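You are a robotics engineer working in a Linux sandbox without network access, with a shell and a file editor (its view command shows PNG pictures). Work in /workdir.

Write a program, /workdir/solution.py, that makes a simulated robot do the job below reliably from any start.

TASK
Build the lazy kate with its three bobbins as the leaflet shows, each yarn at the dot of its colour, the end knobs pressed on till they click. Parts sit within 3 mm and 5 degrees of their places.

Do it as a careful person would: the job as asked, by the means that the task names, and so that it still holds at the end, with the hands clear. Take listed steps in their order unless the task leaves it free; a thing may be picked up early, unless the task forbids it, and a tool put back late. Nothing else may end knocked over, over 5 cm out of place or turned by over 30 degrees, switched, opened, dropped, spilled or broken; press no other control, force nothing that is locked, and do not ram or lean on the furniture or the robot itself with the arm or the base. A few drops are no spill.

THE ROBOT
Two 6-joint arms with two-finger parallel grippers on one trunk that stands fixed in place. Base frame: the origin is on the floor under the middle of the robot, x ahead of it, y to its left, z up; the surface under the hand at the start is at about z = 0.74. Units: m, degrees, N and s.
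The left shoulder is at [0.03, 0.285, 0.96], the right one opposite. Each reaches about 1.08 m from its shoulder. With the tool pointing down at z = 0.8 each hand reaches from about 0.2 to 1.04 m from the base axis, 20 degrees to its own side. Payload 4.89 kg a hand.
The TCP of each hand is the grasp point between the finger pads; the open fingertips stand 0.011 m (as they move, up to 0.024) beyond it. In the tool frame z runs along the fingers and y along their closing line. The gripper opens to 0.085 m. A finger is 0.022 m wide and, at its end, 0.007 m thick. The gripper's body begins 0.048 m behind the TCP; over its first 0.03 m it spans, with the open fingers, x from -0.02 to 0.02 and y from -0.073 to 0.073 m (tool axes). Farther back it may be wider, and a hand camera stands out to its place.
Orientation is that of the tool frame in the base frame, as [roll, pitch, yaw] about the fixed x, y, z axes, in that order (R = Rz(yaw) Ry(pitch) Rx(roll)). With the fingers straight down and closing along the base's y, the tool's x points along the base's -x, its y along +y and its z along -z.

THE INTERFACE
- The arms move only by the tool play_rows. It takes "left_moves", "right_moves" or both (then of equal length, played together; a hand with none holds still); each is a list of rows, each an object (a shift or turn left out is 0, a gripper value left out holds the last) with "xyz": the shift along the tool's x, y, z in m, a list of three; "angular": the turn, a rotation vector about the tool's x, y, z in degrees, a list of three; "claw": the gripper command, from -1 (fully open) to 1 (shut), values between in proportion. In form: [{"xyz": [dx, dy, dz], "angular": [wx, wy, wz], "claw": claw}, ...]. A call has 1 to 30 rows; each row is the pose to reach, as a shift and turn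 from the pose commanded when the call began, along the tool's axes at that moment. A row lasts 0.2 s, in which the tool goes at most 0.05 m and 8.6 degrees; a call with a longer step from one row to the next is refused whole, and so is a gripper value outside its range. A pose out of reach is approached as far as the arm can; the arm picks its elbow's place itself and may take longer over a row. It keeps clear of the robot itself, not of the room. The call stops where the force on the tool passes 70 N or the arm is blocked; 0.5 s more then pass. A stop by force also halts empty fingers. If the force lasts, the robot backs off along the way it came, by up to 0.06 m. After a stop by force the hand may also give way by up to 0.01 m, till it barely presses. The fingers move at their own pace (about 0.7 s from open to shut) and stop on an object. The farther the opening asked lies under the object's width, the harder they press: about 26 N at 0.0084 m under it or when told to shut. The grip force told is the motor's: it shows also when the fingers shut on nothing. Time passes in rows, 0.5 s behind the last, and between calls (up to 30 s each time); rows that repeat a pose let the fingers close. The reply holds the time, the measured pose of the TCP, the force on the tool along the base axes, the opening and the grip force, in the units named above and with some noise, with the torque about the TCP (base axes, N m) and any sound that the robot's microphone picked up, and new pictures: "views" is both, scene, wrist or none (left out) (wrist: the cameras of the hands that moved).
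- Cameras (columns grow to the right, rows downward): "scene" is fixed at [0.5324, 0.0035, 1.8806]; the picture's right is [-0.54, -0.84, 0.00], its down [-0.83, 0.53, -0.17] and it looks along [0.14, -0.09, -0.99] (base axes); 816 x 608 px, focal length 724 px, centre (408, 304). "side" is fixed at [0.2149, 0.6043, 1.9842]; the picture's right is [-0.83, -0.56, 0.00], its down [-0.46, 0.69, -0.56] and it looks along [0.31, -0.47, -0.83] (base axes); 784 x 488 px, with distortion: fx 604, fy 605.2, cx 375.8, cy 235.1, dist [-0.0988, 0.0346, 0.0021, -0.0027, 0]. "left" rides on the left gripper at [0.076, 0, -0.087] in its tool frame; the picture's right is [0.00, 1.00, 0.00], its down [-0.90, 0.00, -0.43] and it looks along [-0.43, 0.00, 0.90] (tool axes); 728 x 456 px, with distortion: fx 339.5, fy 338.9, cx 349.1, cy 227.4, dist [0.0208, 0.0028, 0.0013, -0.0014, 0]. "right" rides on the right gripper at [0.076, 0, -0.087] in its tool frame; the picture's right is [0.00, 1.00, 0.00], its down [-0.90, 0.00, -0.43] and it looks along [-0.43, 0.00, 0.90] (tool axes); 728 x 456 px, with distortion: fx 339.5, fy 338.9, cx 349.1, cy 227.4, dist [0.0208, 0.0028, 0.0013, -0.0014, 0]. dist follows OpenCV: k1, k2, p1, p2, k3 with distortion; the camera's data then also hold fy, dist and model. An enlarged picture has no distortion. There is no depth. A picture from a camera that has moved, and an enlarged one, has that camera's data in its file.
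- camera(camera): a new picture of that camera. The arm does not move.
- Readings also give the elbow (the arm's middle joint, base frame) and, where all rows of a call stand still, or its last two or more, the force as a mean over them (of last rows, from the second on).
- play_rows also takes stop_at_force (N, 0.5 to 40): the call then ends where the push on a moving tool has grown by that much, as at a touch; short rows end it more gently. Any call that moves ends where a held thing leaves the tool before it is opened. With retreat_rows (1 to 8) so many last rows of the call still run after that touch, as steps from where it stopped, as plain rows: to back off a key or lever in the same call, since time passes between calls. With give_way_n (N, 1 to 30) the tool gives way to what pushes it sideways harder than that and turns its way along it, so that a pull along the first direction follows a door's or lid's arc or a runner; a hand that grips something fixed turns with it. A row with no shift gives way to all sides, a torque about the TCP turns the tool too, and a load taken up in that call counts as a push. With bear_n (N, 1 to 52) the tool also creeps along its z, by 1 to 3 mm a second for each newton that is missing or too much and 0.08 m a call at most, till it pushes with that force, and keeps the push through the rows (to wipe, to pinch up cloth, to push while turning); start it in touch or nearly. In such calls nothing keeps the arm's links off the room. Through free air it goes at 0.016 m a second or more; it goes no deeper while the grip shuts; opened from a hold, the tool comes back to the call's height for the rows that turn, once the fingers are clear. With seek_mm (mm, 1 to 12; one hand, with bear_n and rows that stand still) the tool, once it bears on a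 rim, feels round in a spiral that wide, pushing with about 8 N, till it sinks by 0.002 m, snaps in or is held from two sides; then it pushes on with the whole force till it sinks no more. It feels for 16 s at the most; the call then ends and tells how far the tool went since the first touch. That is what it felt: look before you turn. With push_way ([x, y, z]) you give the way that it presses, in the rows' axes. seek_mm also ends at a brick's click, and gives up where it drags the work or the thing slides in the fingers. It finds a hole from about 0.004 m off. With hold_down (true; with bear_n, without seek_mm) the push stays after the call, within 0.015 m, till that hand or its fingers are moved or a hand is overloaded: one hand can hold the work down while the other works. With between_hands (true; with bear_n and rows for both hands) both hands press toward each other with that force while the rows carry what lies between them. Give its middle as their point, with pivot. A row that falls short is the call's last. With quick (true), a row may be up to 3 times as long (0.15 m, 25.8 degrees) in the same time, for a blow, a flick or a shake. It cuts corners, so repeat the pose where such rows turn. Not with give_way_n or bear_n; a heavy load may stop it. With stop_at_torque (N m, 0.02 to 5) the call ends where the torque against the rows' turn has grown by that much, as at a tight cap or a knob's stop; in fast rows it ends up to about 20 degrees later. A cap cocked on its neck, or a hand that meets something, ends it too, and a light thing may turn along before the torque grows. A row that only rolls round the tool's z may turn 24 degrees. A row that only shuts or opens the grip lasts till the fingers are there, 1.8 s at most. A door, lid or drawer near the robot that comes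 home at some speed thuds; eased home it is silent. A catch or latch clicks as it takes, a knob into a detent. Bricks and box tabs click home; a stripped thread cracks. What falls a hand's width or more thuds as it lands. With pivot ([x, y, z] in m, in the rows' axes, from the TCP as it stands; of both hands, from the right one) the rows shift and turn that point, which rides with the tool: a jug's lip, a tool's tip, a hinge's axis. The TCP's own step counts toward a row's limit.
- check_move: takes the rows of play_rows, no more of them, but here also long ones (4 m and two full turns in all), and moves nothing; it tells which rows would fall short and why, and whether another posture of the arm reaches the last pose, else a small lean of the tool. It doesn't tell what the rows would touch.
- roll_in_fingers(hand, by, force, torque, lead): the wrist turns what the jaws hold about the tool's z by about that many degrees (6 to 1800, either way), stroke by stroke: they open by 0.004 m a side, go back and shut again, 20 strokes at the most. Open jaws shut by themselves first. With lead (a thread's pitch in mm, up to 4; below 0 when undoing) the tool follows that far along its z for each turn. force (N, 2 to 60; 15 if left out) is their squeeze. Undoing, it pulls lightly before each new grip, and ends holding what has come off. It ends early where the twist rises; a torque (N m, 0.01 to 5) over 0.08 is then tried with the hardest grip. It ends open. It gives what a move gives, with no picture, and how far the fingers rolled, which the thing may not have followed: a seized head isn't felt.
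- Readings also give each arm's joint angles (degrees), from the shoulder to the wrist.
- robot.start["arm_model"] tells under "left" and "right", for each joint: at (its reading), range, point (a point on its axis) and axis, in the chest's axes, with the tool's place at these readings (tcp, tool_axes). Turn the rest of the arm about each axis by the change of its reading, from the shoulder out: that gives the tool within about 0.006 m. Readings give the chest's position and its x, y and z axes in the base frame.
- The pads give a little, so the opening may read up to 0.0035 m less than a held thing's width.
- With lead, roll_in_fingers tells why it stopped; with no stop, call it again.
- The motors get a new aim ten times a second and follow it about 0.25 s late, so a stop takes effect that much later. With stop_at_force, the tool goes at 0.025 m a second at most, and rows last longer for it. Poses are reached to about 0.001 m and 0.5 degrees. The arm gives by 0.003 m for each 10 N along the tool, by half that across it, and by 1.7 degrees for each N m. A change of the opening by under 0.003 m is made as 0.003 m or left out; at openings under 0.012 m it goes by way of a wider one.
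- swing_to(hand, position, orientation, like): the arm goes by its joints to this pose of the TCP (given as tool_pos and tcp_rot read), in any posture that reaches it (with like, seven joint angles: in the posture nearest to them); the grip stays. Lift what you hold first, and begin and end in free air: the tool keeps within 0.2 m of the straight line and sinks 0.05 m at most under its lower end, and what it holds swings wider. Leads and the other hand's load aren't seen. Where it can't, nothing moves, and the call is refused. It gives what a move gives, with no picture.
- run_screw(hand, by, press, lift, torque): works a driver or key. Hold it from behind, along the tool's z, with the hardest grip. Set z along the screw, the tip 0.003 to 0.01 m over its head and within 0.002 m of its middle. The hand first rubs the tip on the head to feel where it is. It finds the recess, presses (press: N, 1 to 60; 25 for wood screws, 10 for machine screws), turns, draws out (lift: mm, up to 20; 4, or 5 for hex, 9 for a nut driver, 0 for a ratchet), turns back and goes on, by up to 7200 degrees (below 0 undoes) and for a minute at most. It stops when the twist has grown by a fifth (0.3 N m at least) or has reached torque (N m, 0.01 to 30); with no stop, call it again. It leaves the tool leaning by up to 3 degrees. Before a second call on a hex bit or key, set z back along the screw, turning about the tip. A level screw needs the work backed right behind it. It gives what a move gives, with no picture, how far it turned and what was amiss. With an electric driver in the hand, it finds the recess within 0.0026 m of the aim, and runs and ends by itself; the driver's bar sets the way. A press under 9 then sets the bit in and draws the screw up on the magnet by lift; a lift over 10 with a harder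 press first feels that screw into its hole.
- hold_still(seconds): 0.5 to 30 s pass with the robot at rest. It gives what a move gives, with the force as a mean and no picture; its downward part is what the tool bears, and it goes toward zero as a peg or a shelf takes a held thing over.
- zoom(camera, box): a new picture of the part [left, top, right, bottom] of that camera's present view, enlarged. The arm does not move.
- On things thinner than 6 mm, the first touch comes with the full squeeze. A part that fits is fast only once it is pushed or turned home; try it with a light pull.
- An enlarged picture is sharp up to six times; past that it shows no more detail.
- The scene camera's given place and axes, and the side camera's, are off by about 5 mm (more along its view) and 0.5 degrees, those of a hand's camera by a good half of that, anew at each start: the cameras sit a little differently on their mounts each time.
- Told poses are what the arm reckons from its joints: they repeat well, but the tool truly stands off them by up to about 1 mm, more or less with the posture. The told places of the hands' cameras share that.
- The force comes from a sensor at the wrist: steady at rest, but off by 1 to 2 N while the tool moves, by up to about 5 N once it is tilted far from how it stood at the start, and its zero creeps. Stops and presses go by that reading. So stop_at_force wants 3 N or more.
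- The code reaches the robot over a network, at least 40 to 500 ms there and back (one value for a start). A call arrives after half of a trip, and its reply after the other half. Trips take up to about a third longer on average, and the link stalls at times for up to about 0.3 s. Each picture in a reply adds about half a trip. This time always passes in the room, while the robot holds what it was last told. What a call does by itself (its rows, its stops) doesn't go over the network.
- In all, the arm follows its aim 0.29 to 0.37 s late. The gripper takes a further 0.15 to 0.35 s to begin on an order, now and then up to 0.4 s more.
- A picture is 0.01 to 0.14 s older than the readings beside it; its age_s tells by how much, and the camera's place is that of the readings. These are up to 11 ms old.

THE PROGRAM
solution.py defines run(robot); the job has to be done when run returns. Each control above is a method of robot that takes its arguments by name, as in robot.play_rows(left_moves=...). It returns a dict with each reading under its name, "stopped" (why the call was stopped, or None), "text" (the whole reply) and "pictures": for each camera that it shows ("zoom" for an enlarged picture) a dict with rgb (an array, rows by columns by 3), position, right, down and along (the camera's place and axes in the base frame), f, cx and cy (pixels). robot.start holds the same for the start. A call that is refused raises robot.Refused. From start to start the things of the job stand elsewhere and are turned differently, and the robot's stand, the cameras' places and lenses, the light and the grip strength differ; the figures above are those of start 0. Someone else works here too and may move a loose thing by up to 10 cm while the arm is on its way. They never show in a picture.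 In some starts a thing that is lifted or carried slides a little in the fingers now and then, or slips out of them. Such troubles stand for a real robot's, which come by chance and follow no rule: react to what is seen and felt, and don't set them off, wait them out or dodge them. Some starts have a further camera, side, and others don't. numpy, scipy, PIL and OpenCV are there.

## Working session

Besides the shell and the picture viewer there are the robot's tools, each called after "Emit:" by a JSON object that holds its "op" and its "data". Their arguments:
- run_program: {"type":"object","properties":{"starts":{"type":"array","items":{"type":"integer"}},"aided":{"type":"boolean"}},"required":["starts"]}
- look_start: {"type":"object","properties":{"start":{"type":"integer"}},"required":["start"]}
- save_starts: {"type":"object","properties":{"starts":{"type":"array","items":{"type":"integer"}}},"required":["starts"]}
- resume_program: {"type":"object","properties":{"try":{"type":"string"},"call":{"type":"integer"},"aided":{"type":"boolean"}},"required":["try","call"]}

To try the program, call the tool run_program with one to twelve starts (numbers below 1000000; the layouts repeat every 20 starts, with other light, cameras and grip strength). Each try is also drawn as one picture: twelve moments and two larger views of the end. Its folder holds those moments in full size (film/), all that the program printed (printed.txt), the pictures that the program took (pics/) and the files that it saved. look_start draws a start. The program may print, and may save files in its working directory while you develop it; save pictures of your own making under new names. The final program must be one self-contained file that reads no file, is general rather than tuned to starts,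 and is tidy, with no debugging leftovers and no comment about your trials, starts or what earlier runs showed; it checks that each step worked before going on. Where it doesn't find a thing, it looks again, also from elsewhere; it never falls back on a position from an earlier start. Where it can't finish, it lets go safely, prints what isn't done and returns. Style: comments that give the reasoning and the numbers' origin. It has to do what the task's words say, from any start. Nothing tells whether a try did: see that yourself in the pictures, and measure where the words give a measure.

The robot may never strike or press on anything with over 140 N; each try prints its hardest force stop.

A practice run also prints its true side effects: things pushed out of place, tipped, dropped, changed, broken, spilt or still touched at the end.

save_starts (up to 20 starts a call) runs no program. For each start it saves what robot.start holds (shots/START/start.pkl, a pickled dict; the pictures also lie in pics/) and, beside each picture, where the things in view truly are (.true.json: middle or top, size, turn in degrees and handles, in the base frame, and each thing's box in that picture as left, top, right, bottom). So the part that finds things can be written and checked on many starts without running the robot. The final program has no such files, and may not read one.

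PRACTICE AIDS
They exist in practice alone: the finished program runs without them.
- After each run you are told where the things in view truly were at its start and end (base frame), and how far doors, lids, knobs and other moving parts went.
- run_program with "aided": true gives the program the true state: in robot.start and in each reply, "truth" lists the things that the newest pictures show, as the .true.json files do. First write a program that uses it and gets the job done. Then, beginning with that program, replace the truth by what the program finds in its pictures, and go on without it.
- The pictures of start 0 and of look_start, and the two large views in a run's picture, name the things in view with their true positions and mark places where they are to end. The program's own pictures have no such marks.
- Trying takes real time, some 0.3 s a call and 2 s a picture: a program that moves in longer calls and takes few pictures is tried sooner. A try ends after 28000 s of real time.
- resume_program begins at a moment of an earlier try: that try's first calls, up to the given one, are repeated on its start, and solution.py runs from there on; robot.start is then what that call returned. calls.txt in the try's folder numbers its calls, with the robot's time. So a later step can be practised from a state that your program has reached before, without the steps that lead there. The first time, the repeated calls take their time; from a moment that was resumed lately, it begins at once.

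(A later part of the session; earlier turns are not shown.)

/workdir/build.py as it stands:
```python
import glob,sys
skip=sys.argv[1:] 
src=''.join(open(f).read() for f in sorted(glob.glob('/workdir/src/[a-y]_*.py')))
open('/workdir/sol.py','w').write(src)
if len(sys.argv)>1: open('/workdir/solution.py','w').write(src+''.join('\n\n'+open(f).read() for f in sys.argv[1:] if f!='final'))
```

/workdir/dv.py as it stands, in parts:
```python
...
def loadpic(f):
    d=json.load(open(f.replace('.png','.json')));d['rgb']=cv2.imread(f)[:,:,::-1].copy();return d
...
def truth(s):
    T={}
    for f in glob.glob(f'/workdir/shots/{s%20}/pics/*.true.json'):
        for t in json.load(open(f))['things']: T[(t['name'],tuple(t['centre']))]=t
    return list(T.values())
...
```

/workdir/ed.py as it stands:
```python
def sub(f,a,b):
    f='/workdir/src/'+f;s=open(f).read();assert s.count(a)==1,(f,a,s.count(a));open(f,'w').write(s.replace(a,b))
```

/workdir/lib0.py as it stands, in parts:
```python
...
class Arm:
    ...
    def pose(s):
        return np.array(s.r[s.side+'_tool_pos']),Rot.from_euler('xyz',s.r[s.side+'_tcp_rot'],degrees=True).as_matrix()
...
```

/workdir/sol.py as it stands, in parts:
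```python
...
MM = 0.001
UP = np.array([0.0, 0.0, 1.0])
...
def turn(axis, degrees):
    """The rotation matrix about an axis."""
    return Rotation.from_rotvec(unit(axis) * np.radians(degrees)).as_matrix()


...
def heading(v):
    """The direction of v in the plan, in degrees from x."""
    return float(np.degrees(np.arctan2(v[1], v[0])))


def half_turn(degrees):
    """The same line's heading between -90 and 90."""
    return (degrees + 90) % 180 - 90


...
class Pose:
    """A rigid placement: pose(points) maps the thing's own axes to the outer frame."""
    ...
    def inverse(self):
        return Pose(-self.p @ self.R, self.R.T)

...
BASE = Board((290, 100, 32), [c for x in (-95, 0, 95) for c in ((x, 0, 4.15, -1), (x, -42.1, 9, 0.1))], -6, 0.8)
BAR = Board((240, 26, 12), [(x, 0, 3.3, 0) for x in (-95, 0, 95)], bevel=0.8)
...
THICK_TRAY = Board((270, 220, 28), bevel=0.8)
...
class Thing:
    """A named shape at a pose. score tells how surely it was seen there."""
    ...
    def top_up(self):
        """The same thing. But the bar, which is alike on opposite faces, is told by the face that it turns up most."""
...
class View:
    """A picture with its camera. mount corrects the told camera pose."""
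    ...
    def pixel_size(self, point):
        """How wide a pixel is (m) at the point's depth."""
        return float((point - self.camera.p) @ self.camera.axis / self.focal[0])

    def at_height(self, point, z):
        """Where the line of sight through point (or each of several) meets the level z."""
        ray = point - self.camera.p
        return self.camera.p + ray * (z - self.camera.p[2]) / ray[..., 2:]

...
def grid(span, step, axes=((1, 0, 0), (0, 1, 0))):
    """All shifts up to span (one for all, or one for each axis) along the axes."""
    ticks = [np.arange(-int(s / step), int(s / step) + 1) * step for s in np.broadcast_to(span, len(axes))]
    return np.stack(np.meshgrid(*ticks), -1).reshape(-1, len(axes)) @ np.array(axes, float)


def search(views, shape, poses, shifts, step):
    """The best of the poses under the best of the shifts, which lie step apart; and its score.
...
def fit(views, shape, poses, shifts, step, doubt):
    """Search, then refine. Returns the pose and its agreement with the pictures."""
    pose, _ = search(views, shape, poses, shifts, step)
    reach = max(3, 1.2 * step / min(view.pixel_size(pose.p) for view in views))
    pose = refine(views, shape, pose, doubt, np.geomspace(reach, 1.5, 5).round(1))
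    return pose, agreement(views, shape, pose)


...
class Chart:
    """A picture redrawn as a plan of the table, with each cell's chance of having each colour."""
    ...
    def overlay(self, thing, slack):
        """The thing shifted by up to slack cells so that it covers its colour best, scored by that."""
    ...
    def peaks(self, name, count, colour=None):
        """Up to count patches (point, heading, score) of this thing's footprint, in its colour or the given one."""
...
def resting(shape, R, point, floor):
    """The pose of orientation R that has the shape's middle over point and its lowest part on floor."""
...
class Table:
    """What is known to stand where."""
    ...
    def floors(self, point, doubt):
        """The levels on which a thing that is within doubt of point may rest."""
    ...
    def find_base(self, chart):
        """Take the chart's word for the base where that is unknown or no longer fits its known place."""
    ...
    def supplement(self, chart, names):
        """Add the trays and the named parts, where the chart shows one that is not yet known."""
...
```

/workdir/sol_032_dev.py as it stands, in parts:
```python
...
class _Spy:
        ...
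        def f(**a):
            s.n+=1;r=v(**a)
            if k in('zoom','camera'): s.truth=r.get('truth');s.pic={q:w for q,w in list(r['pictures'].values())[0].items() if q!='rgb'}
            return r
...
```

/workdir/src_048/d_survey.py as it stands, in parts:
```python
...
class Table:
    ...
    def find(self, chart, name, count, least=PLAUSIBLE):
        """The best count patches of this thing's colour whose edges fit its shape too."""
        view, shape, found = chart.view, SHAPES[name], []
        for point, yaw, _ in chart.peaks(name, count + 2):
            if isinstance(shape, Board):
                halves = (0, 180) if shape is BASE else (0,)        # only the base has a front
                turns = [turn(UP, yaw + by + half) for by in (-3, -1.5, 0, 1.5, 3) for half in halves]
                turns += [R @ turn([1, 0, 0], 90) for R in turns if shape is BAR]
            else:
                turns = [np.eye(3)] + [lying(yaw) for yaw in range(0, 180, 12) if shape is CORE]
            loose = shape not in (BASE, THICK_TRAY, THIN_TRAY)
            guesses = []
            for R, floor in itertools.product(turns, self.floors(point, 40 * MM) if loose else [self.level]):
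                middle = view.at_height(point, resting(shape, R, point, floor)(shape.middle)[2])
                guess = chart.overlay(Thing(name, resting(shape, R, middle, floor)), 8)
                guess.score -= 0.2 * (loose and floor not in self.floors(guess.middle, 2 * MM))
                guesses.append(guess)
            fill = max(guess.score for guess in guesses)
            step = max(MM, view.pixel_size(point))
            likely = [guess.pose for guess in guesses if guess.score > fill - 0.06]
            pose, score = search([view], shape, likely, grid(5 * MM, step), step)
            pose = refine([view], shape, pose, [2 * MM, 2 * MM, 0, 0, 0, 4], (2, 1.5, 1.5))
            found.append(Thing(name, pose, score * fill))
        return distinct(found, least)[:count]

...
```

View /workdir/m.png

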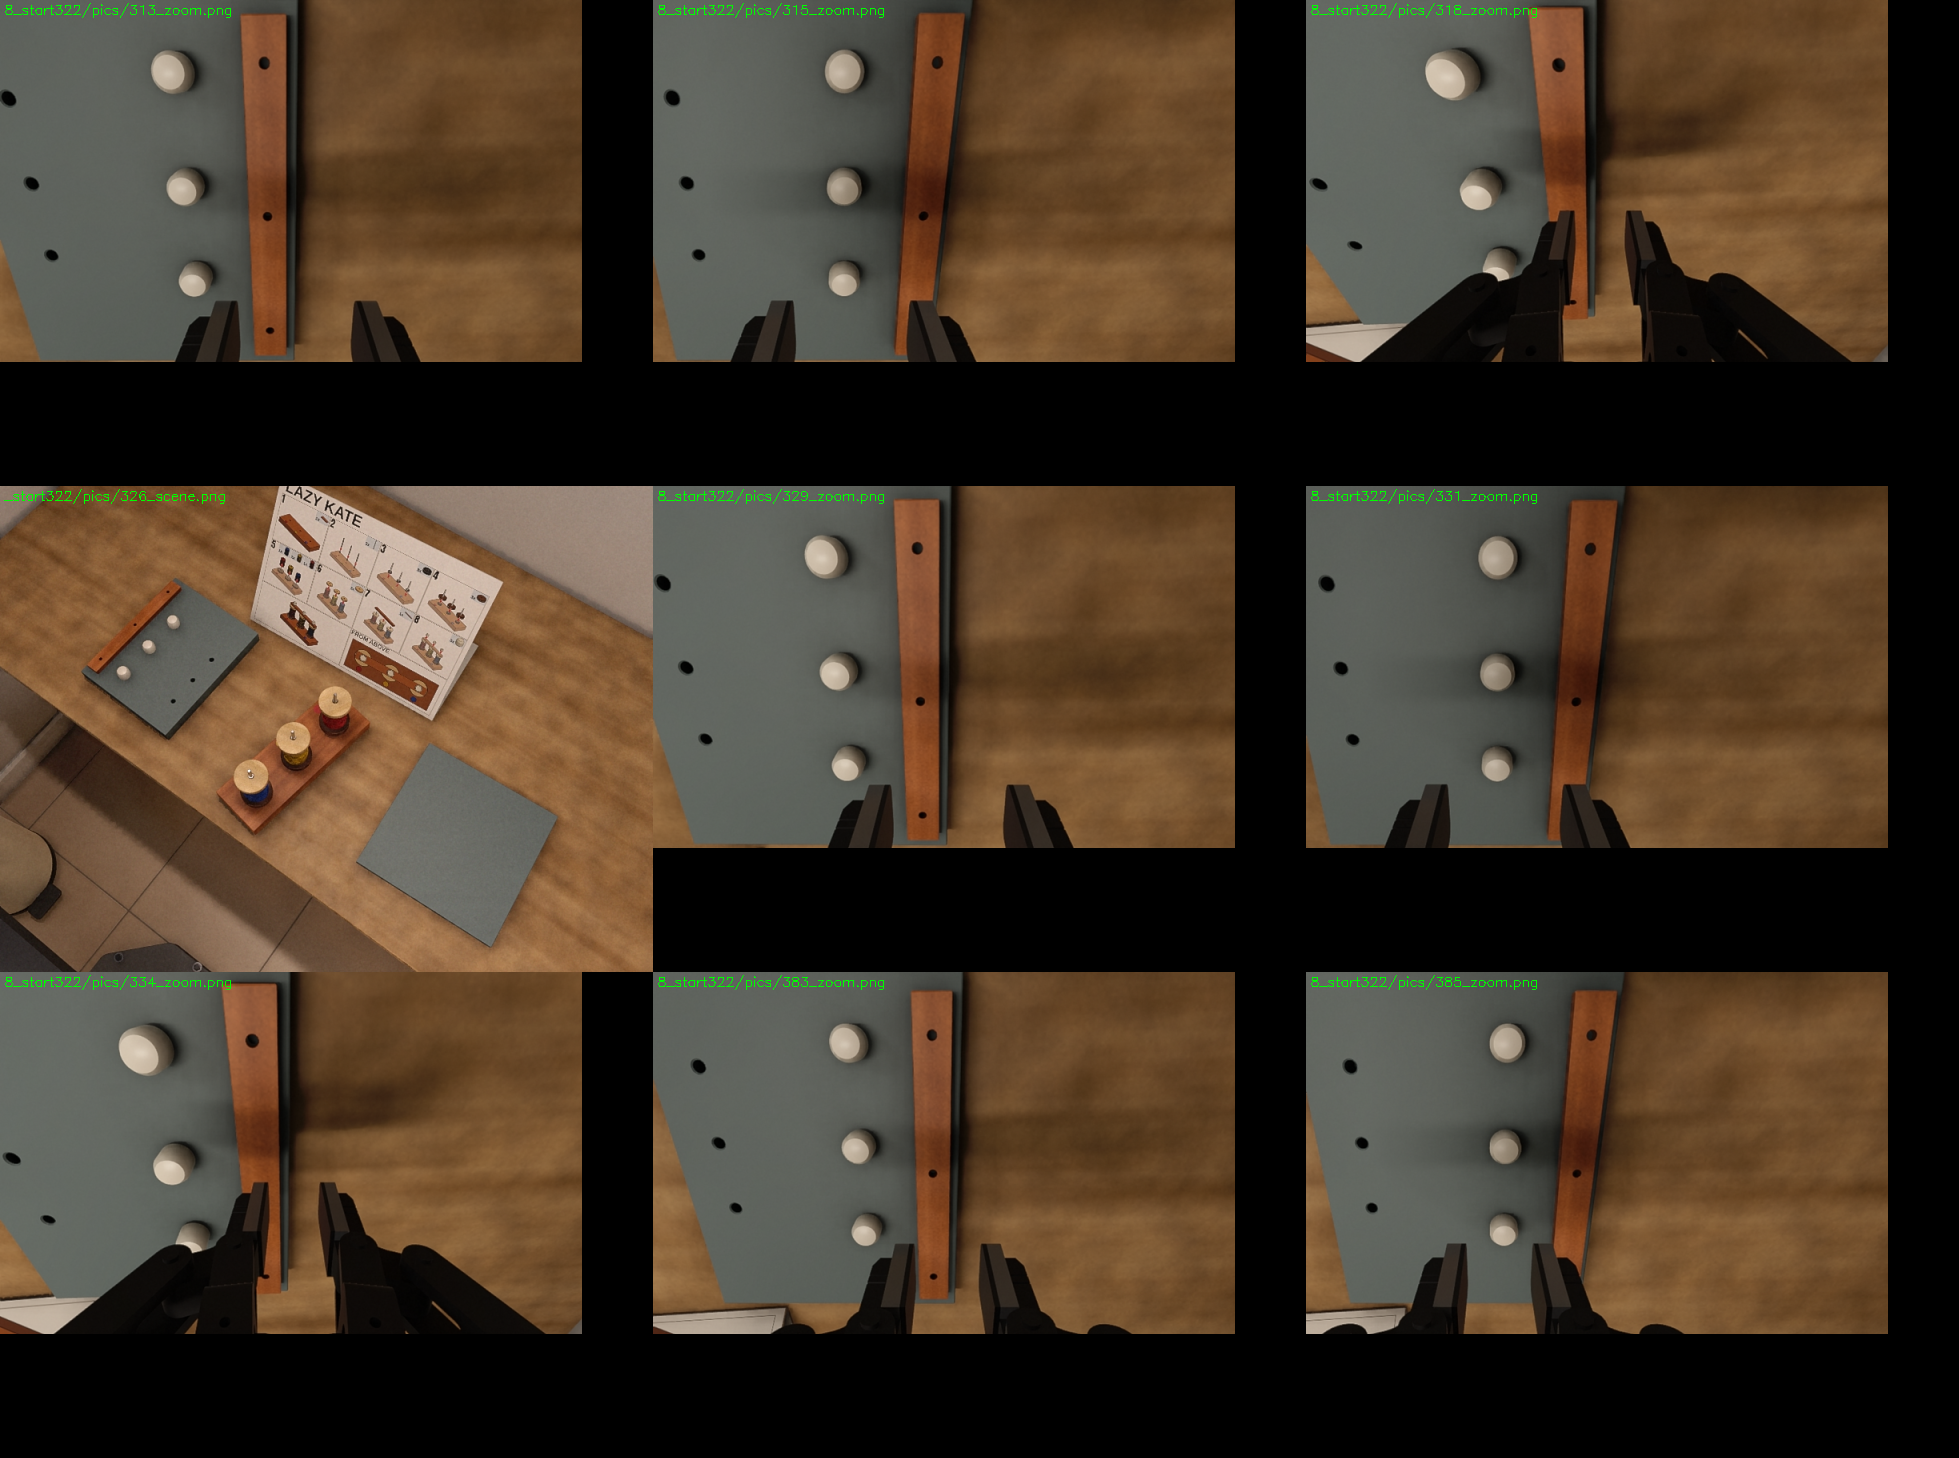

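```bash
cd /workdir && cat t_sur.py; cat dv.py; ls runs/048_start322; ls runs/048_start322/pics | head -30 | tr '\n' ' '; sed -n 1,120p src/d_survey.py
```

```text
from dv import *
from sol import *
from mont import mont
import time,sys
S=[1,2,3,4,6,7,8,9,11,13,17,19]
NM={'lazy kate base':'base','steel rod':'rod','brake washer':'washer','grooved whorl':'whorl','bobbin flange':'flange','wound core':'core'}
ims=[]
for s in S:
    t0=time.time()
    v=View(loadpic(sorted(glob.glob(f'runs/004_start{s}/pics/*_scene.png'))[-1]));T=Table();c=Chart(v);T.find_base(c)
    tr=truth(s);t=[t for t in tr if 'base' in t['name']][0];Q=turn(UP,heading(T.base.R[:,0]));B=Pose(np.r_[t['centre'][:2],0.772]+Q@[0,0.006,0],Q)
    dy=(heading(T.base.R[:,0])-t['yaw']+180)%360-180
    p,sh=refine([v],BASE,T.base,[.01,.01,.015,.5,.5,1]);v.camera=B*p.inverse()*v.camera;T.base=B
    T.survey(Chart(v));line=[]
    for th in T.trays+T.loose:
        e=[np.linalg.norm(th.middle-t['centre'])*1000 for t in tr if NM[t['name']] in th.name]
        line.append(f"{th.name[:3]}:{th.score:.2f}"+(f"/{min(e):.0f}" if e else '')+('L' if th.lies else ''))
    print(s,f'{time.time()-t0:.1f}s yaw {dy:.1f}',' '.join(line))
    ims.append(draw(v,[(t.shape,t.pose) for t in T.things()]))
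mont(ims,'v/a.png',4,0.6)
import numpy as np, cv2, json, pickle
from scipy.spatial.transform import Rotation as Rot
np.set_printoptions(precision=4,suppress=True,linewidth=200)
def loadpic(f):
    d=json.load(open(f.replace('.png','.json')));d['rgb']=cv2.imread(f)[:,:,::-1].copy();return d
class V:
    def __init__(s,d):
        s.rgb=d['rgb'];s.C=np.array(d['position'],float);s.A=np.array([d['right'],d['down'],d['along']],float).T
        s.f=np.array([d['f'],d.get('fy',d['f'])]);s.c=np.array([d['cx'],d['cy']]);s.dist=d.get('dist')
    def proj(s,P):
        q=(np.asarray(P)-s.C)@s.A;x=q[...,0]/q[...,2];y=q[...,1]/q[...,2]
        if s.dist is not None:
            k1,k2,p1,p2,k3=s.dist;r=x*x+y*y;g=1+r*(k1+r*(k2+r*k3))
            x,y=x*g+2*p1*x*y+p2*(r+2*x*x),y*g+p1*(r+2*y*y)+2*p2*x*y
        return np.stack([x,y],-1)*s.f+s.c
    def plane(s,uv,z):
        d=s.A@np.r_[(np.array(uv)-s.c)/s.f,1];return s.C+d*(z-s.C[2])/d[2]
    def ortho(s,c,half,res,ex=(1,0,0),ey=(0,1,0)):
        g=np.arange(-half,half+1e-9,res);X,Y=np.meshgrid(g,g)
        uv=s.proj(np.array(c)+X[...,None]*np.array(ex)+Y[...,None]*np.array(ey)).astype(np.float32)
        return cv2.remap(s.rgb,uv[...,0],uv[...,1],cv2.INTER_CUBIC)
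import glob,re
def truth(s):
    T={}
    for f in glob.glob(f'/workdir/shots/{s%20}/pics/*.true.json'):
        for t in json.load(open(f))['things']: T[(t['name'],tuple(t['centre']))]=t
    return list(T.values())
def draw(view,items,crop=None,k=1):
    im=cv2.resize(view.rgb[:,:,::-1].astype(np.uint8),None,fx=k,fy=k,interpolation=cv2.INTER_CUBIC);allp=[]
    for shape,pose in items:
        _,px,_=view.edges_of(shape,pose);allp.append(px)
        for u in px: cv2.circle(im,tuple(int(round(x*16)) for x in (u+0.5)*k-0.5),10,(0,255,0),-1,cv2.LINE_AA,4)
    if crop and len(np.concatenate(allp)):
        a=np.concatenate(allp)*k;lo=np.maximum(a.min(0)-crop,0).astype(int);hi=(a.max(0)+crop).astype(int);im=im[lo[1]:hi[1],lo[0]:hi[0]]
    return im
calls.txt
film
film.png
pics
printed.txt
solution.py
000_left.json 000_left.png 000_right.json 000_right.png 000_scene.json 000_scene.png 000_side.json 000_side.png 004_scene.json 004_scene.png 006_zoom.json 006_zoom.png 009_zoom.json 009_zoom.png 012_zoom.json 012_zoom.png 014_zoom.json 014_zoom.png 017_zoom.json 017_zoom.png 021_zoom.json 021_zoom.png 023_zoom.json 023_zoom.png 026_zoom.json 026_zoom.png 028_zoom.json 028_zoom.png 031_zoom.json 031_zoom.png 

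# --------------------------------------------------------------- surveying

# Tints are (log red/green, log blue/green, log brightness) less the table's own, which takes
# out each camera's colour cast and exposure. Mean and spread, as sampled from pictures.
TINTS = {
    "table": ((0, 0, 0), (0.05, 0.07, 0.25)),
    "shadow": ((0.03, 0, -0.6), (0.06, 0.09, 0.25)),
    "teal": ((-0.33, 0.38, -0.05), (0.06, 0.07, 0.25)),
    "cherry": ((0.22, -0.11, -0.05), (0.07, 0.1, 0.25)),
    "walnut": ((0.14, 0.08, -0.38), (0.07, 0.09, 0.2)),
    "maple": ((-0.09, 0.08, 0.35), (0.05, 0.07, 0.15)),
    "black": ((-0.2, 0.33, -0.85), (0.12, 0.1, 0.25)),
    "white": ((-0.22, 0.34, 0.5), (0.07, 0.08, 0.2)),
    "red": ((1.05, 0.37, -0.65), (0.3, 0.15, 0.35)),
    "yellow": ((-0.03, -1.0, -0.2), (0.1, 0.3, 0.35)),
    "blue": ((-0.75, 1.05, -0.45), (0.18, 0.22, 0.35)),
}
COLOURS = {"base": "cherry", "bar": "cherry", "thick tray": "teal", "thin tray": "teal", "washer": "black",
           "whorl": "walnut", "flange": "maple", "knob": "white", "rod": "steel",
           **{yarn + " core": yarn for yarn in YARNS}}

TABLE_LEVEL = 0.74          # as the task tells; measured again on the base
PLAUSIBLE = 0.1             # the score from which a patch is worth a closer look; parts in plain view have 0.3 to 0.6
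CELL = 2.5 * MM             # about 1.5 pixels of the scene camera
CELLS = np.stack(np.meshgrid(np.arange(0.36, 1.12, CELL), np.arange(-0.72, 0.7, CELL),
                             TABLE_LEVEL + 0.025, indexing="ij"), -1)[:, :, 0]      # all that the hands reach


def grown(mask, cells):
    """The mask, widened by so many cells all round."""
    return cv2.dilate(mask.astype(np.uint8), cv2.getStructuringElement(cv2.MORPH_ELLIPSE, (2 * cells + 1,) * 2)) > 0


def stencil(mask):
    """Weights that give 1 for a patch of just this shape: colour inside counts for it, colour round it against."""
    rim = grown(mask, 4) & ~grown(mask, 1)
    return (mask / max(mask.sum(), 1) - 0.6 * rim / max(rim.sum(), 1)).astype(np.float32)


class Chart:
    """A picture redrawn as a plan of the table, with each cell's chance of having each colour."""

    def __init__(self, view):
        self.view = view
        self.pixels = view.project(CELLS)
        self.seen = view.contains(self.pixels) & ~view.hidden(CELLS)
        tints = tint_of(view.sample(view.blurred(0.7), self.pixels) - DARK)
        warm = tints[self.seen & (tints[..., 1] < -0.2)][::7]
        table = np.median(warm, axis=0) if len(warm) else np.zeros(3)
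        for _ in range(8):      # the table's tint is the commonest of the warm ones
            weight = np.exp(-np.sum(((warm - table) / TINTS["table"][1]) ** 2, -1) / 2) + 1e-12
            table = weight @ warm / weight.sum() if len(warm) else table
        # Student's t law, whose long tails allow for glints and shade.
        odds = {name: (1 + np.sum(((tints - table - mean) / spread) ** 2, -1) / 6) ** -4.5
                for name, (mean, spread) in TINTS.items()}
        total = sum(odds.values()) + 1e-3       # with a little left for "none of these"
        self.chance = {name: (odd / total * self.seen).astype(np.float32) for name, odd in odds.items()}
        # A lying rod mirrors the ceiling. That makes a thin bluish-bright streak in the colour of what it lies on.
        blue = np.log(view.sample(view.blurred(0.7), self.pixels)[..., 2])
        ground = sum(self.chance[name] for name in ("table", "shadow", "teal", "cherry"))
        bright = cv2.morphologyEx(blue, cv2.MORPH_TOPHAT, np.ones((5, 5))) / 0.2
        gap = cv2.morphologyEx(ground, cv2.MORPH_BLACKHAT, np.ones((9, 9)), borderValue=0)
        self.chance["steel"] = np.clip(bright, 0, 1) * np.clip(gap, 0, 1)

    def cell_of(self, points):
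        """The (row, column) behind or in front of which the camera sees each point."""
        return (self.view.at_height(points, CELLS[0, 0, 2]) - CELLS[0, 0])[..., :2] / CELL

    def cover(self, thing, corner, size):
        """Which cells of a window the thing covers in the picture."""
        hull = cv2.convexHull(((self.cell_of(thing.hull) - corner)[:, ::-1] * 16).astype(np.int32))
        return cv2.fillPoly(np.zeros(size, np.uint8), [hull], 255, cv2.LINE_AA, shift=4) > 200

    def erase(self, thing, margin=2, colours=None):
        """Take a known thing off the chart, so that it is not mistaken for a part."""
        covered = grown(self.cover(thing, 0, self.seen.shape), margin)
        for colour in colours or self.chance:
            self.chance[colour][covered] = 0

    def overlay(self, thing, slack):
        """The thing shifted by up to slack cells so that it covers its colour best, scored by that."""
        cells = self.cell_of(thing.hull)
        corner = cells.min(0).astype(int) - 5
        size = cells.max(0).astype(int) + 6 - corner
        rows, columns = [np.clip(np.arange(c - slack, c + s + slack), 0, n - 1)
                         for c, s, n in zip(corner, size, self.seen.shape)]
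        fill = cv2.matchTemplate(self.chance[COLOURS[thing.name]][np.ix_(rows, columns)],
                                 stencil(self.cover(thing, corner, size)), cv2.TM_CCORR)
        shift = (np.array(np.unravel_index(fill.argmax(), fill.shape)) - slack) * CELL
        return Thing(thing.name, thing.pose.shifted([*shift, 0]), float(fill.max()))

    def peaks(self, name, count, colour=None):
        """Up to count patches (point, heading, score) of this thing's footprint, in its colour or the given one."""
        shape, chance = SHAPES[name], self.chance[colour or COLOURS[name]]
        cells = int(np.linalg.norm(shape.half) / CELL) + 5
        ticks = np.arange(-cells, cells + 1) * CELL
        around = np.stack(np.meshgrid(ticks, ticks, 0, indexing="ij"), -1)[:, :, 0]
        fill, best, found = 0, 0, []
        for yaw in range(0, 180, 3 if shape is ROD else 5 if isinstance(shape, Board) else 180):
            footprint = shape.distance(around @ (lying(yaw) if shape is ROD else turn(UP, yaw)) + shape.middle) < 0
            turned = cv2.filter2D(chance, -1, stencil(footprint), borderType=cv2.BORDER_CONSTANT)
            fill, best = np.maximum(turned, fill), np.where(turned > fill, yaw, best)
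        while len(found) < count and fill.max() > 0.15:
            at = np.unravel_index(fill.argmax(), fill.shape)
            found.append((CELLS[at], best[at], float(fill[at])))
            fill[np.linalg.norm(CELLS - CELLS[at], axis=-1) < 0.9 * max(shape.width, shape.height)] = 0
        return found

    def leaflet(self, level):
        """The leaflet stands behind the work, on the near edge of the largest white patch."""
        white = (self.chance["white"] > 0.5) & (CELLS[..., 0] > 0.7)
        count, labels, stats, _ = cv2.connectedComponentsWithStats(
            cv2.morphologyEx(white.astype(np.uint8), cv2.MORPH_CLOSE, np.ones((3, 3))))
        if count < 2 or stats[1:, cv2.CC_STAT_AREA].max() * CELL ** 2 < 0.004:       # ten times a knob's patch
            return None
        patch = CELLS[labels == 1 + stats[1:, cv2.CC_STAT_AREA].argmax()]
        hull = cv2.approxPolyDP(cv2.convexHull(patch[:, :2].astype(np.float32)), 5 * MM, True)[:, 0]
        near = np.argmin(np.roll(hull, -1, axis=0)[:, 1] - hull[:, 1])      # the hull runs anticlockwise
```

```bash
cd /workdir && cat > t_bar.py <<'E'
from dv import *
from sol import *
import sys,os
def survey(d,k=1):
    s=int(d.split('start')[1]);f=sorted(glob.glob(d+'/pics/*_scene.png'))
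    v=View(loadpic(f[k+1]));T=Table();c=Chart(View(loadpic(f[1])));T.find_base(c)
    t=[t for t in truth(s) if 'base' in t['name']][0];Q=turn(UP,t['yaw']+(0 if abs((heading(T.base.R[:,0])-t['yaw']+180)%360-180)<90 else 180));B=Pose(np.r_[t['centre'][:2],0.772]+Q@[0,0.006,0],Q)
    seen,score=fit([v],BASE,[B],grid(24*MM,2*MM),2*MM,[10*MM,10*MM,15*MM,.5,.5,1]);v.camera=B*seen.inverse()*v.camera;T.base=B
    return v,T
if __name__=='__main__':
  for d in sorted(sum([glob.glob(f'runs/{r}_start*') for r in sys.argv[1:]],[])):
    v,T=survey(d);c=Chart(v);T.supplement(c,['bar'])
    tray=[t for t in T.trays if t.shape is THICK_TRAY][0]
    b=[t for t in T.loose if t.name=='bar']
    if not b: print(d,'none');continue
    b=b[0];print(d[5:],b.top_up().name,(tray.pose.inverse()(b.middle)*1000).round(1),'yaw',round(half_turn(heading(b.pose.R[:,0])-heading(tray.pose.R[:,0])),1),round(b.score,2))
E
time python t_bar.py 034 042 048
```

```text
034_start260 tipped bar [  0.7 -86.8  13. ] yaw 0.1 0.31
034_start261 tipped bar [-0.1 82.6 13. ] yaw 0.0 0.31
034_start262 bar [  6.  107.6 -22. ] yaw 0.0 0.37
034_start263 tipped bar [ 0.4 87.9 13. ] yaw 0.1 0.23
034_start264 tipped bar [ 0.4 86.6 13. ] yaw 2.1 0.24
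034_start265 tipped bar [-1.3 88.4 13. ] yaw 0.1 0.23
034_start266 tipped bar [ 0.  88.3 13. ] yaw 0.0 0.28
034_start267 tipped bar [  0.8 -87.6  13. ] yaw -0.0 0.29
034_start268 tipped bar [-1.5 82.6 13. ] yaw -1.8 0.27
034_start269 tipped bar [-2.3 84.2 13. ] yaw 0.2 0.25
034_start270 tipped bar [ 1.1 85.6 13. ] yaw -0.1 0.28
034_start271 tipped bar [  0.7 -88.4  13. ] yaw 0.2 0.37
042_start292 tipped bar [  0.1 -87.5  13. ] yaw 0.1 0.33
042_start293 tipped bar [ 4.  83.8 13. ] yaw 0.1 0.27
042_start294 tipped bar [ -2.7 -88.6  13. ] yaw 0.3 0.34
042_start295 tipped bar [-0.4 88.2 13. ] yaw 0.0 0.28
042_start296 tipped bar [ -2.1 -87.   13. ] yaw -0.0 0.3
042_start297 tipped bar [  0. -90.  13.] yaw 0.0 0.35
042_start298 tipped bar [ -1.2 -88.1  13. ] yaw 0.1 0.37
042_start299 tipped bar [ 5.  87.4 13. ] yaw -0.0 0.22
042_start300 tipped bar [ -1.4 -85.   13. ] yaw 0.0 0.26
042_start301 tipped bar [ 0.5 84.3 13. ] yaw 0.1 0.26
042_start306 tipped bar [-4.  84.2 13. ] yaw 0.3 0.27
042_start308 tipped bar [  4.8 103.6 -15. ] yaw -2.3 0.23
048_start322 bar [  8.1 107.8 -22. ] yaw 0.1 0.41
048_start323 tipped bar [-1.7 87.4 13. ] yaw 2.4 0.24
048_start324 tipped bar [-0.9 82.5 13. ] yaw 0.0 0.26
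048_start325 tipped bar [-0.2 86.8 13. ] yaw 1.9 0.24
048_start326 tipped bar [ 5.9 82.8 13. ] yaw 0.0 0.24
048_start327 tipped bar [ -1.8 -85.3  13. ] yaw -1.2 0.28
048_start328 tipped bar [-1.4 83.3 13. ] yaw 0.1 0.26
048_start329 tipped bar [ 8.6 81.9 13. ] yaw -0.7 0.3
048_start330 tipped bar [ 0.2 83.1 13. ] yaw 0.2 0.29
048_start331 tipped bar [  0.2 -85.4  13. ] yaw 0.2 0.25
048_start333 tipped bar [-7.8 97.6 13. ] yaw -0.0 0.24
048_start339 tipped bar [ 0.5 88.2 13. ] yaw 0.1 0.25
real	1m1.541s
user	1m1.474s
sys	0m0.327s
```

```bash
cd /workdir && cat > t_bar2.py <<'E'
from t_bar import *
def guesses(T,chart):
    view,shape,name=chart.view,BAR,'bar';out=[]
    tray=[t for t in T.trays if t.shape is THICK_TRAY][0]
    for point,yaw,_ in chart.peaks(name,1):
      for roll in (0,90):
        for floor in T.floors(point,40*MM):
            g=[]
            for by in (-3,-1.5,0,1.5,3):
                R=turn(UP,yaw+by)@turn([1,0,0],roll)
                middle=view.at_height(point,resting(shape,R,point,floor)(shape.middle)[2])
                g.append(chart.overlay(Thing(name,resting(shape,R,middle,floor)),8))
            fill=max(x.score for x in g);step=max(MM,view.pixel_size(point))
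            pose,score=search([view],shape,[x.pose for x in g if x.score>fill-0.06],grid(5*MM,step),step)
            t=Thing('bar',pose);m=tray.pose.inverse()(t.middle)*1000
            out.append(f'r{roll} z{m[2]:.0f} y{abs(m[1]):.0f} fill {fill:.2f} edge {score:.2f}')
    return ' | '.join(out)
for d in sorted(sum([glob.glob(f'runs/{r}') for r in sys.argv[2:]],[])):
    n=len(glob.glob(d+'/pics/*_scene.png'))
    v0,T=survey(d);mount=v0.told.inverse()*v0.camera
    for f in sorted(glob.glob(d+'/pics/*_scene.png'))[2:3 if sys.argv[1]=='1' else None]:
        v=View(loadpic(f),mount);c=Chart(v);T.trays=[];T.loose=[];T.supplement(c,[])
        print(d[5:],f[-13:-10],guesses(T,c))
E
python t_bar2.py 1 '048_start32[2-7]' '034_start262' '042_start308'; python t_bar2.py 9 042_start299 045_start299
```

```text
034_start262 033 r0 z6 y89 fill 0.70 edge 0.61 | r0 z-22 y107 fill 0.74 edge 0.47 | r90 z13 y86 fill 0.78 edge 0.29 | r90 z-15 y103 fill 0.81 edge 0.26
042_start308 033 r0 z6 y91 fill 0.72 edge 0.59 | r0 z-22 y109 fill 0.75 edge 0.45 | r90 z13 y85 fill 0.80 edge 0.27 | r90 z-15 y104 fill 0.82 edge 0.27
048_start322 034 r0 z6 y89 fill 0.70 edge 0.70 | r0 z-22 y108 fill 0.74 edge 0.53 | r90 z13 y86 fill 0.78 edge 0.28 | r90 z-15 y108 fill 0.81 edge 0.26
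048_start323 033 r0 z6 y90 fill 0.77 edge 0.65 | r0 z-22 y103 fill 0.79 edge 0.50 | r90 z13 y87 fill 0.86 edge 0.28 | r90 z-15 y100 fill 0.88 edge 0.28
048_start324 033 r0 z6 y89 fill 0.77 edge 0.72 | r0 z-22 y97 fill 0.80 edge 0.48 | r90 z13 y83 fill 0.88 edge 0.29 | r90 z-15 y90 fill 0.89 edge 0.28
048_start325 033 r0 z6 y89 fill 0.76 edge 0.65 | r0 z-22 y105 fill 0.79 edge 0.48 | r90 z13 y87 fill 0.86 edge 0.28 | r90 z-15 y101 fill 0.88 edge 0.29
048_start326 033 r0 z6 y90 fill 0.51 edge 0.65 | r0 z-22 y90 fill 0.54 edge 0.50 | r90 z13 y85 fill 0.62 edge 0.39 | r90 z-15 y88 fill 0.63 edge 0.31
048_start327 033 r0 z6 y91 fill 0.75 edge 0.62 | r0 z-22 y98 fill 0.79 edge 0.49 | r90 z13 y86 fill 0.90 edge 0.31 | r90 z-15 y94 fill 0.91 edge 0.32
042_start299 034 r0 z6 y91 fill 0.74 edge 0.67 | r0 z-22 y101 fill 0.77 edge 0.48 | r90 z13 y87 fill 0.84 edge 0.26 | r90 z-15 y98 fill 0.85 edge 0.25
042_start299 287 r0 z6 y91 fill 0.73 edge 0.67 | r0 z-22 y101 fill 0.76 edge 0.49 | r90 z13 y88 fill 0.83 edge 0.26 | r90 z-15 y96 fill 0.84 edge 0.27
042_start299 340 r0 z6 y107 fill 0.39 edge 0.21 | r0 z-22 y118 fill 0.39 edge 0.21 | r90 z13 y99 fill 0.50 edge 0.44 | r90 z-15 y110 fill 0.52 edge 0.37
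042_start299 369 r0 z6 y105 fill 0.39 edge 0.23 | r0 z-22 y117 fill 0.39 edge 0.20 | r90 z13 y99 fill 0.50 edge 0.45 | r90 z-15 y110 fill 0.51 edge 0.37
042_start299 395 r0 z6 y107 fill 0.39 edge 0.22 | r0 z-22 y117 fill 0.39 edge 0.21 | r90 z13 y99 fill 0.50 edge 0.44 | r90 z-15 y110 fill 0.51 edge 0.35
042_start299 423 r0 z6 y107 fill 0.39 edge 0.21 | r0 z-22 y117 fill 0.39 edge 0.20 | r90 z13 y99 fill 0.50 edge 0.43 | r90 z-15 y110 fill 0.52 edge 0.36
042_start299 451 r0 z6 y104 fill 0.39 edge 0.21 | r0 z-22 y113 fill 0.39 edge 0.20 | r90 z13 y99 fill 0.50 edge 0.45 | r90 z-15 y110 fill 0.52 edge 0.35
042_start299 482 r0 z6 y107 fill 0.39 edge 0.21 | r0 z-22 y113 fill 0.39 edge 0.21 | r90 z13 y99 fill 0.50 edge 0.44 | r90 z-15 y110 fill 0.52 edge 0.36
042_start299 510 r0 z6 y107 fill 0.39 edge 0.21 | r0 z-22 y118 fill 0.39 edge 0.21 | r90 z13 y99 fill 0.50 edge 0.46 | r90 z-15 y110 fill 0.52 edge 0.36
045_start299 370 r0 z6 y101 fill 0.39 edge 0.22 | r0 z-22 y118 fill 0.39 edge 0.21 | r90 z13 y99 fill 0.50 edge 0.45 | r90 z-15 y110 fill 0.51 edge 0.37
045_start299 371 r0 z6 y101 fill 0.39 edge 0.21 | r0 z-22 y118 fill 0.39 edge 0.21 | r90 z13 y99 fill 0.50 edge 0.44 | r90 z-15 y110 fill 0.51 edge 0.36
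045_start299 405 r0 z6 y90 fill 0.64 edge 0.66 | r0 z-22 y100 fill 0.66 edge 0.47 | r90 z13 y85 fill 0.75 edge 0.27 | r90 z-15 y96 fill 0.76 edge 0.27
045_start299 422 r0 z-22 y178 fill 0.58 edge 0.62 | r90 z-15 y174 fill 0.65 edge 0.26
045_start299 439 r0 z6 y106 fill 0.67 edge 0.70 | r0 z-22 y117 fill 0.69 edge 0.48 | r90 z13 y102 fill 0.73 edge 0.28 | r90 z-15 y111 fill 0.73 edge 0.27
045_start299 456 r0 z6 y137 fill 0.66 edge 0.49 | r0 z-22 y149 fill 0.68 edge 0.67 | r90 z13 y135 fill 0.78 edge 0.26 | r90 z-15 y146 fill 0.79 edge 0.28
045_start299 473 r0 z6 y96 fill 0.74 edge 0.66 | r0 z-22 y105 fill 0.77 edge 0.46 | r90 z13 y92 fill 0.82 edge 0.26 | r90 z-15 y101 fill 0.83 edge 0.27
045_start299 490 r0 z6 y132 fill 0.57 edge 0.44 | r0 z-22 y144 fill 0.59 edge 0.64 | r90 z13 y127 fill 0.66 edge 0.29 | r90 z-15 y141 fill 0.67 edge 0.28
045_start299 507 r0 z6 y65 fill 0.44 edge 0.33 | r90 z13 y60 fill 0.59 edge 0.34
045_start299 514 r0 z6 y65 fill 0.44 edge 0.34 | r90 z13 y60 fill 0.59 edge 0.34
045_start299 521 r0 z6 y65 fill 0.44 edge 0.33 | r90 z13 y62 fill 0.59 edge 0.33
045_start299 531 r0 z6 y65 fill 0.44 edge 0.34 | r90 z13 y60 fill 0.59 edge 0.34
045_start299 557 r0 z6 y65 fill 0.44 edge 0.33 | r90 z13 y60 fill 0.59 edge 0.34
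```

```bash
cd /workdir && python - <<'E'
from ed import sub
sub('d_survey.py',"""            likely = [guess.pose for guess in guesses if guess.score > fill - 0.06]
""","""            # The bar's narrow side fills its patch up to 0.15 better even when it lies flat, so its edges decide.
            likely = [guess.pose for guess in guesses if guess.score > fill - (0.19 if shape is BAR else 0.06)]
""")
E
python build.py && time python t_bar.py 034 042 048 011 033 032 2>&1 | awk '{print}' | cut -c1-70 | paste - - | column -t | head -60
```

```text
bash: column: command not found

real	2m1.700s
user	2m1.804s
sys	0m0.436s
```

```bash
cd /workdir && python t_bar.py 034 042 048 011 033 032 > /tmp/o.txt 2>&1; sed 's/_start/ /; s/  */ /g' /tmp/o.txt | cut -c5-60 | paste - - 
```

```text
112 bar [ -0.4 -90.3 6. ] yaw -0.1 0.56	113 bar [ 0.6 89.5 6. ] yaw -0.0 0.58
114 bar [ -0.3 -89.2 6. ] yaw -0.1 0.58	115 bar [ 1.8 92. 6. ] yaw 0.1 0.62
116 bar [ 0.7 -89.5 6. ] yaw -0.0 0.47	117 bar [ -0. -89.8 6. ] yaw 0.1 0.53
118 bar [ -0.5 -90.3 6. ] yaw -0.0 0.5	119 bar [ 0.7 91.2 6. ] yaw -0.0 0.54
120 bar [ 0.6 -92.2 6. ] yaw 0.1 0.52	121 bar [ 0.1 90.2 6. ] yaw -0.1 0.55
126 bar [ 0.4 90.5 6. ] yaw 0.0 0.57	128 bar [ 0.3 91.3 6. ] yaw -0.0 0.56
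220 bar [ -0.3 -89.8 6. ] yaw -0.1 0.55	221 bar [ 0.2 89.9 6. ] yaw 0.2 0.43
223 bar [-0.2 90.1 6. ] yaw 0.1 0.6	226 bar [ 0.5 90.4 6. ] yaw -0.1 0.54
228 bar [ 0.5 89.6 6. ] yaw -0.1 0.52	229 bar [ 0.3 90.2 6. ] yaw -0.1 0.54
230 bar [ 0.8 89.7 6. ] yaw 0.0 0.58	233 bar [ 0.1 91.6 6. ] yaw 0.1 0.6
235 bar [ 0.3 90.3 6. ] yaw 0.1 0.6	237 bar [ 0.1 -90.1 6. ] yaw 0.1 0.6
238 bar [ 0.1 -89.8 6. ] yaw -0.0 0.53	239 bar [ 0. 89.5 6. ] yaw -0.1 0.57
240 bar [ -0.4 -90.2 6. ] yaw -0.0 0.52	241 bar [-0.9 89.4 6. ] yaw 0.4 0.55
242 bar [-0.2 90.2 6. ] yaw 0.1 0.58	243 bar [-0. 92.7 6. ] yaw 0.1 0.57
244 bar [ 0.5 89.2 6. ] yaw 0.0 0.63	245 bar [ 0. 91.8 6. ] yaw 0.1 0.56
247 bar [ 0.2 -90. 6. ] yaw 0.1 0.56	249 bar [ 0.3 89.9 6. ] yaw 0.0 0.49
251 bar [ -0.3 -89.8 6. ] yaw -0.0 0.54	252 bar [ -0.6 -90.9 6. ] yaw -0.0 0.59
254 bar [ 0.8 -91.1 6. ] yaw 0.0 0.63	256 bar [ 0.3 -88.9 6. ] yaw 0.2 0.5
260 bar [ -0.2 -89.4 6. ] yaw -0.0 0.52	261 bar [ 0.1 89.7 6. ] yaw 0.0 0.53
262 bar [ 0. 90. 6.] yaw 0.1 0.48	263 bar [ 0.3 90.4 6. ] yaw 0.1 0.57
264 bar [ 0.2 89.1 6. ] yaw 0.0 0.56	265 bar [ 0.2 90.1 6. ] yaw 0.1 0.49
266 bar [ 0.3 90.6 6. ] yaw -0.1 0.59	267 bar [ -0.3 -90.8 6. ] yaw -0.1 0.56
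268 bar [ 1.2 89.4 6. ] yaw 0.2 0.52	269 bar [ 0.8 91.2 6. ] yaw 0.1 0.55
270 bar [ 0.5 92.8 6. ] yaw -0.2 0.56	271 bar [ 0.1 -90.8 6. ] yaw 0.1 0.59
292 bar [ -0.3 -90.2 6. ] yaw 0.0 0.59	293 bar [ 0. 91.1 6. ] yaw 0.1 0.63
294 bar [ -0.3 -90.8 6. ] yaw 0.1 0.56	295 bar [ 0.3 90.7 6. ] yaw -0.0 0.63
296 bar [ -0.1 -89.7 6. ] yaw -0.0 0.57	297 bar [ -0.3 -90.7 6. ] yaw 0.0 0.54
298 bar [ -0.5 -90.3 6. ] yaw 0.1 0.52	299 bar [ 0.2 90.2 6. ] yaw -0.0 0.57
300 bar [ -0.2 -89.3 6. ] yaw 0.1 0.55	301 bar [-0.1 91.4 6. ] yaw 0.1 0.55
306 bar [ 0.6 91. 6. ] yaw 0.1 0.53	308 bar [ 0. 90.1 6. ] yaw 0.1 0.48
322 bar [ 0.4 89.6 6. ] yaw 0.1 0.55	323 bar [ 0.2 90. 6. ] yaw -0.1 0.56
324 bar [ 0.1 89.6 6. ] yaw 0.0 0.63	325 bar [ 0.3 89.9 6. ] yaw -0.0 0.56
326 bar [-0.6 89.8 6. ] yaw 0.1 0.43	327 bar [ -0.5 -90.3 6. ] yaw 0.0 0.59
328 bar [ 0.9 90.4 6. ] yaw 0.0 0.55	329 bar [ 0.4 89.8 6. ] yaw -0.1 0.49
330 bar [ 0.2 89.5 6. ] yaw 0.0 0.58	331 bar [ -0.2 -90.2 6. ] yaw 0.1 0.58
333 bar [ 0.3 90.4 6. ] yaw 0.0 0.49	339 bar [ 0.2 90.7 6. ] yaw 0.0 0.54
```

```bash
cd /workdir && awk 'length>120{print FILENAME": "FNR}' src/[a-y]_*.py; python build.py final && cp solution.py sol_049_final.py && rm -rf src_049 && cp -r src src_049
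```

```text
(no output)
```

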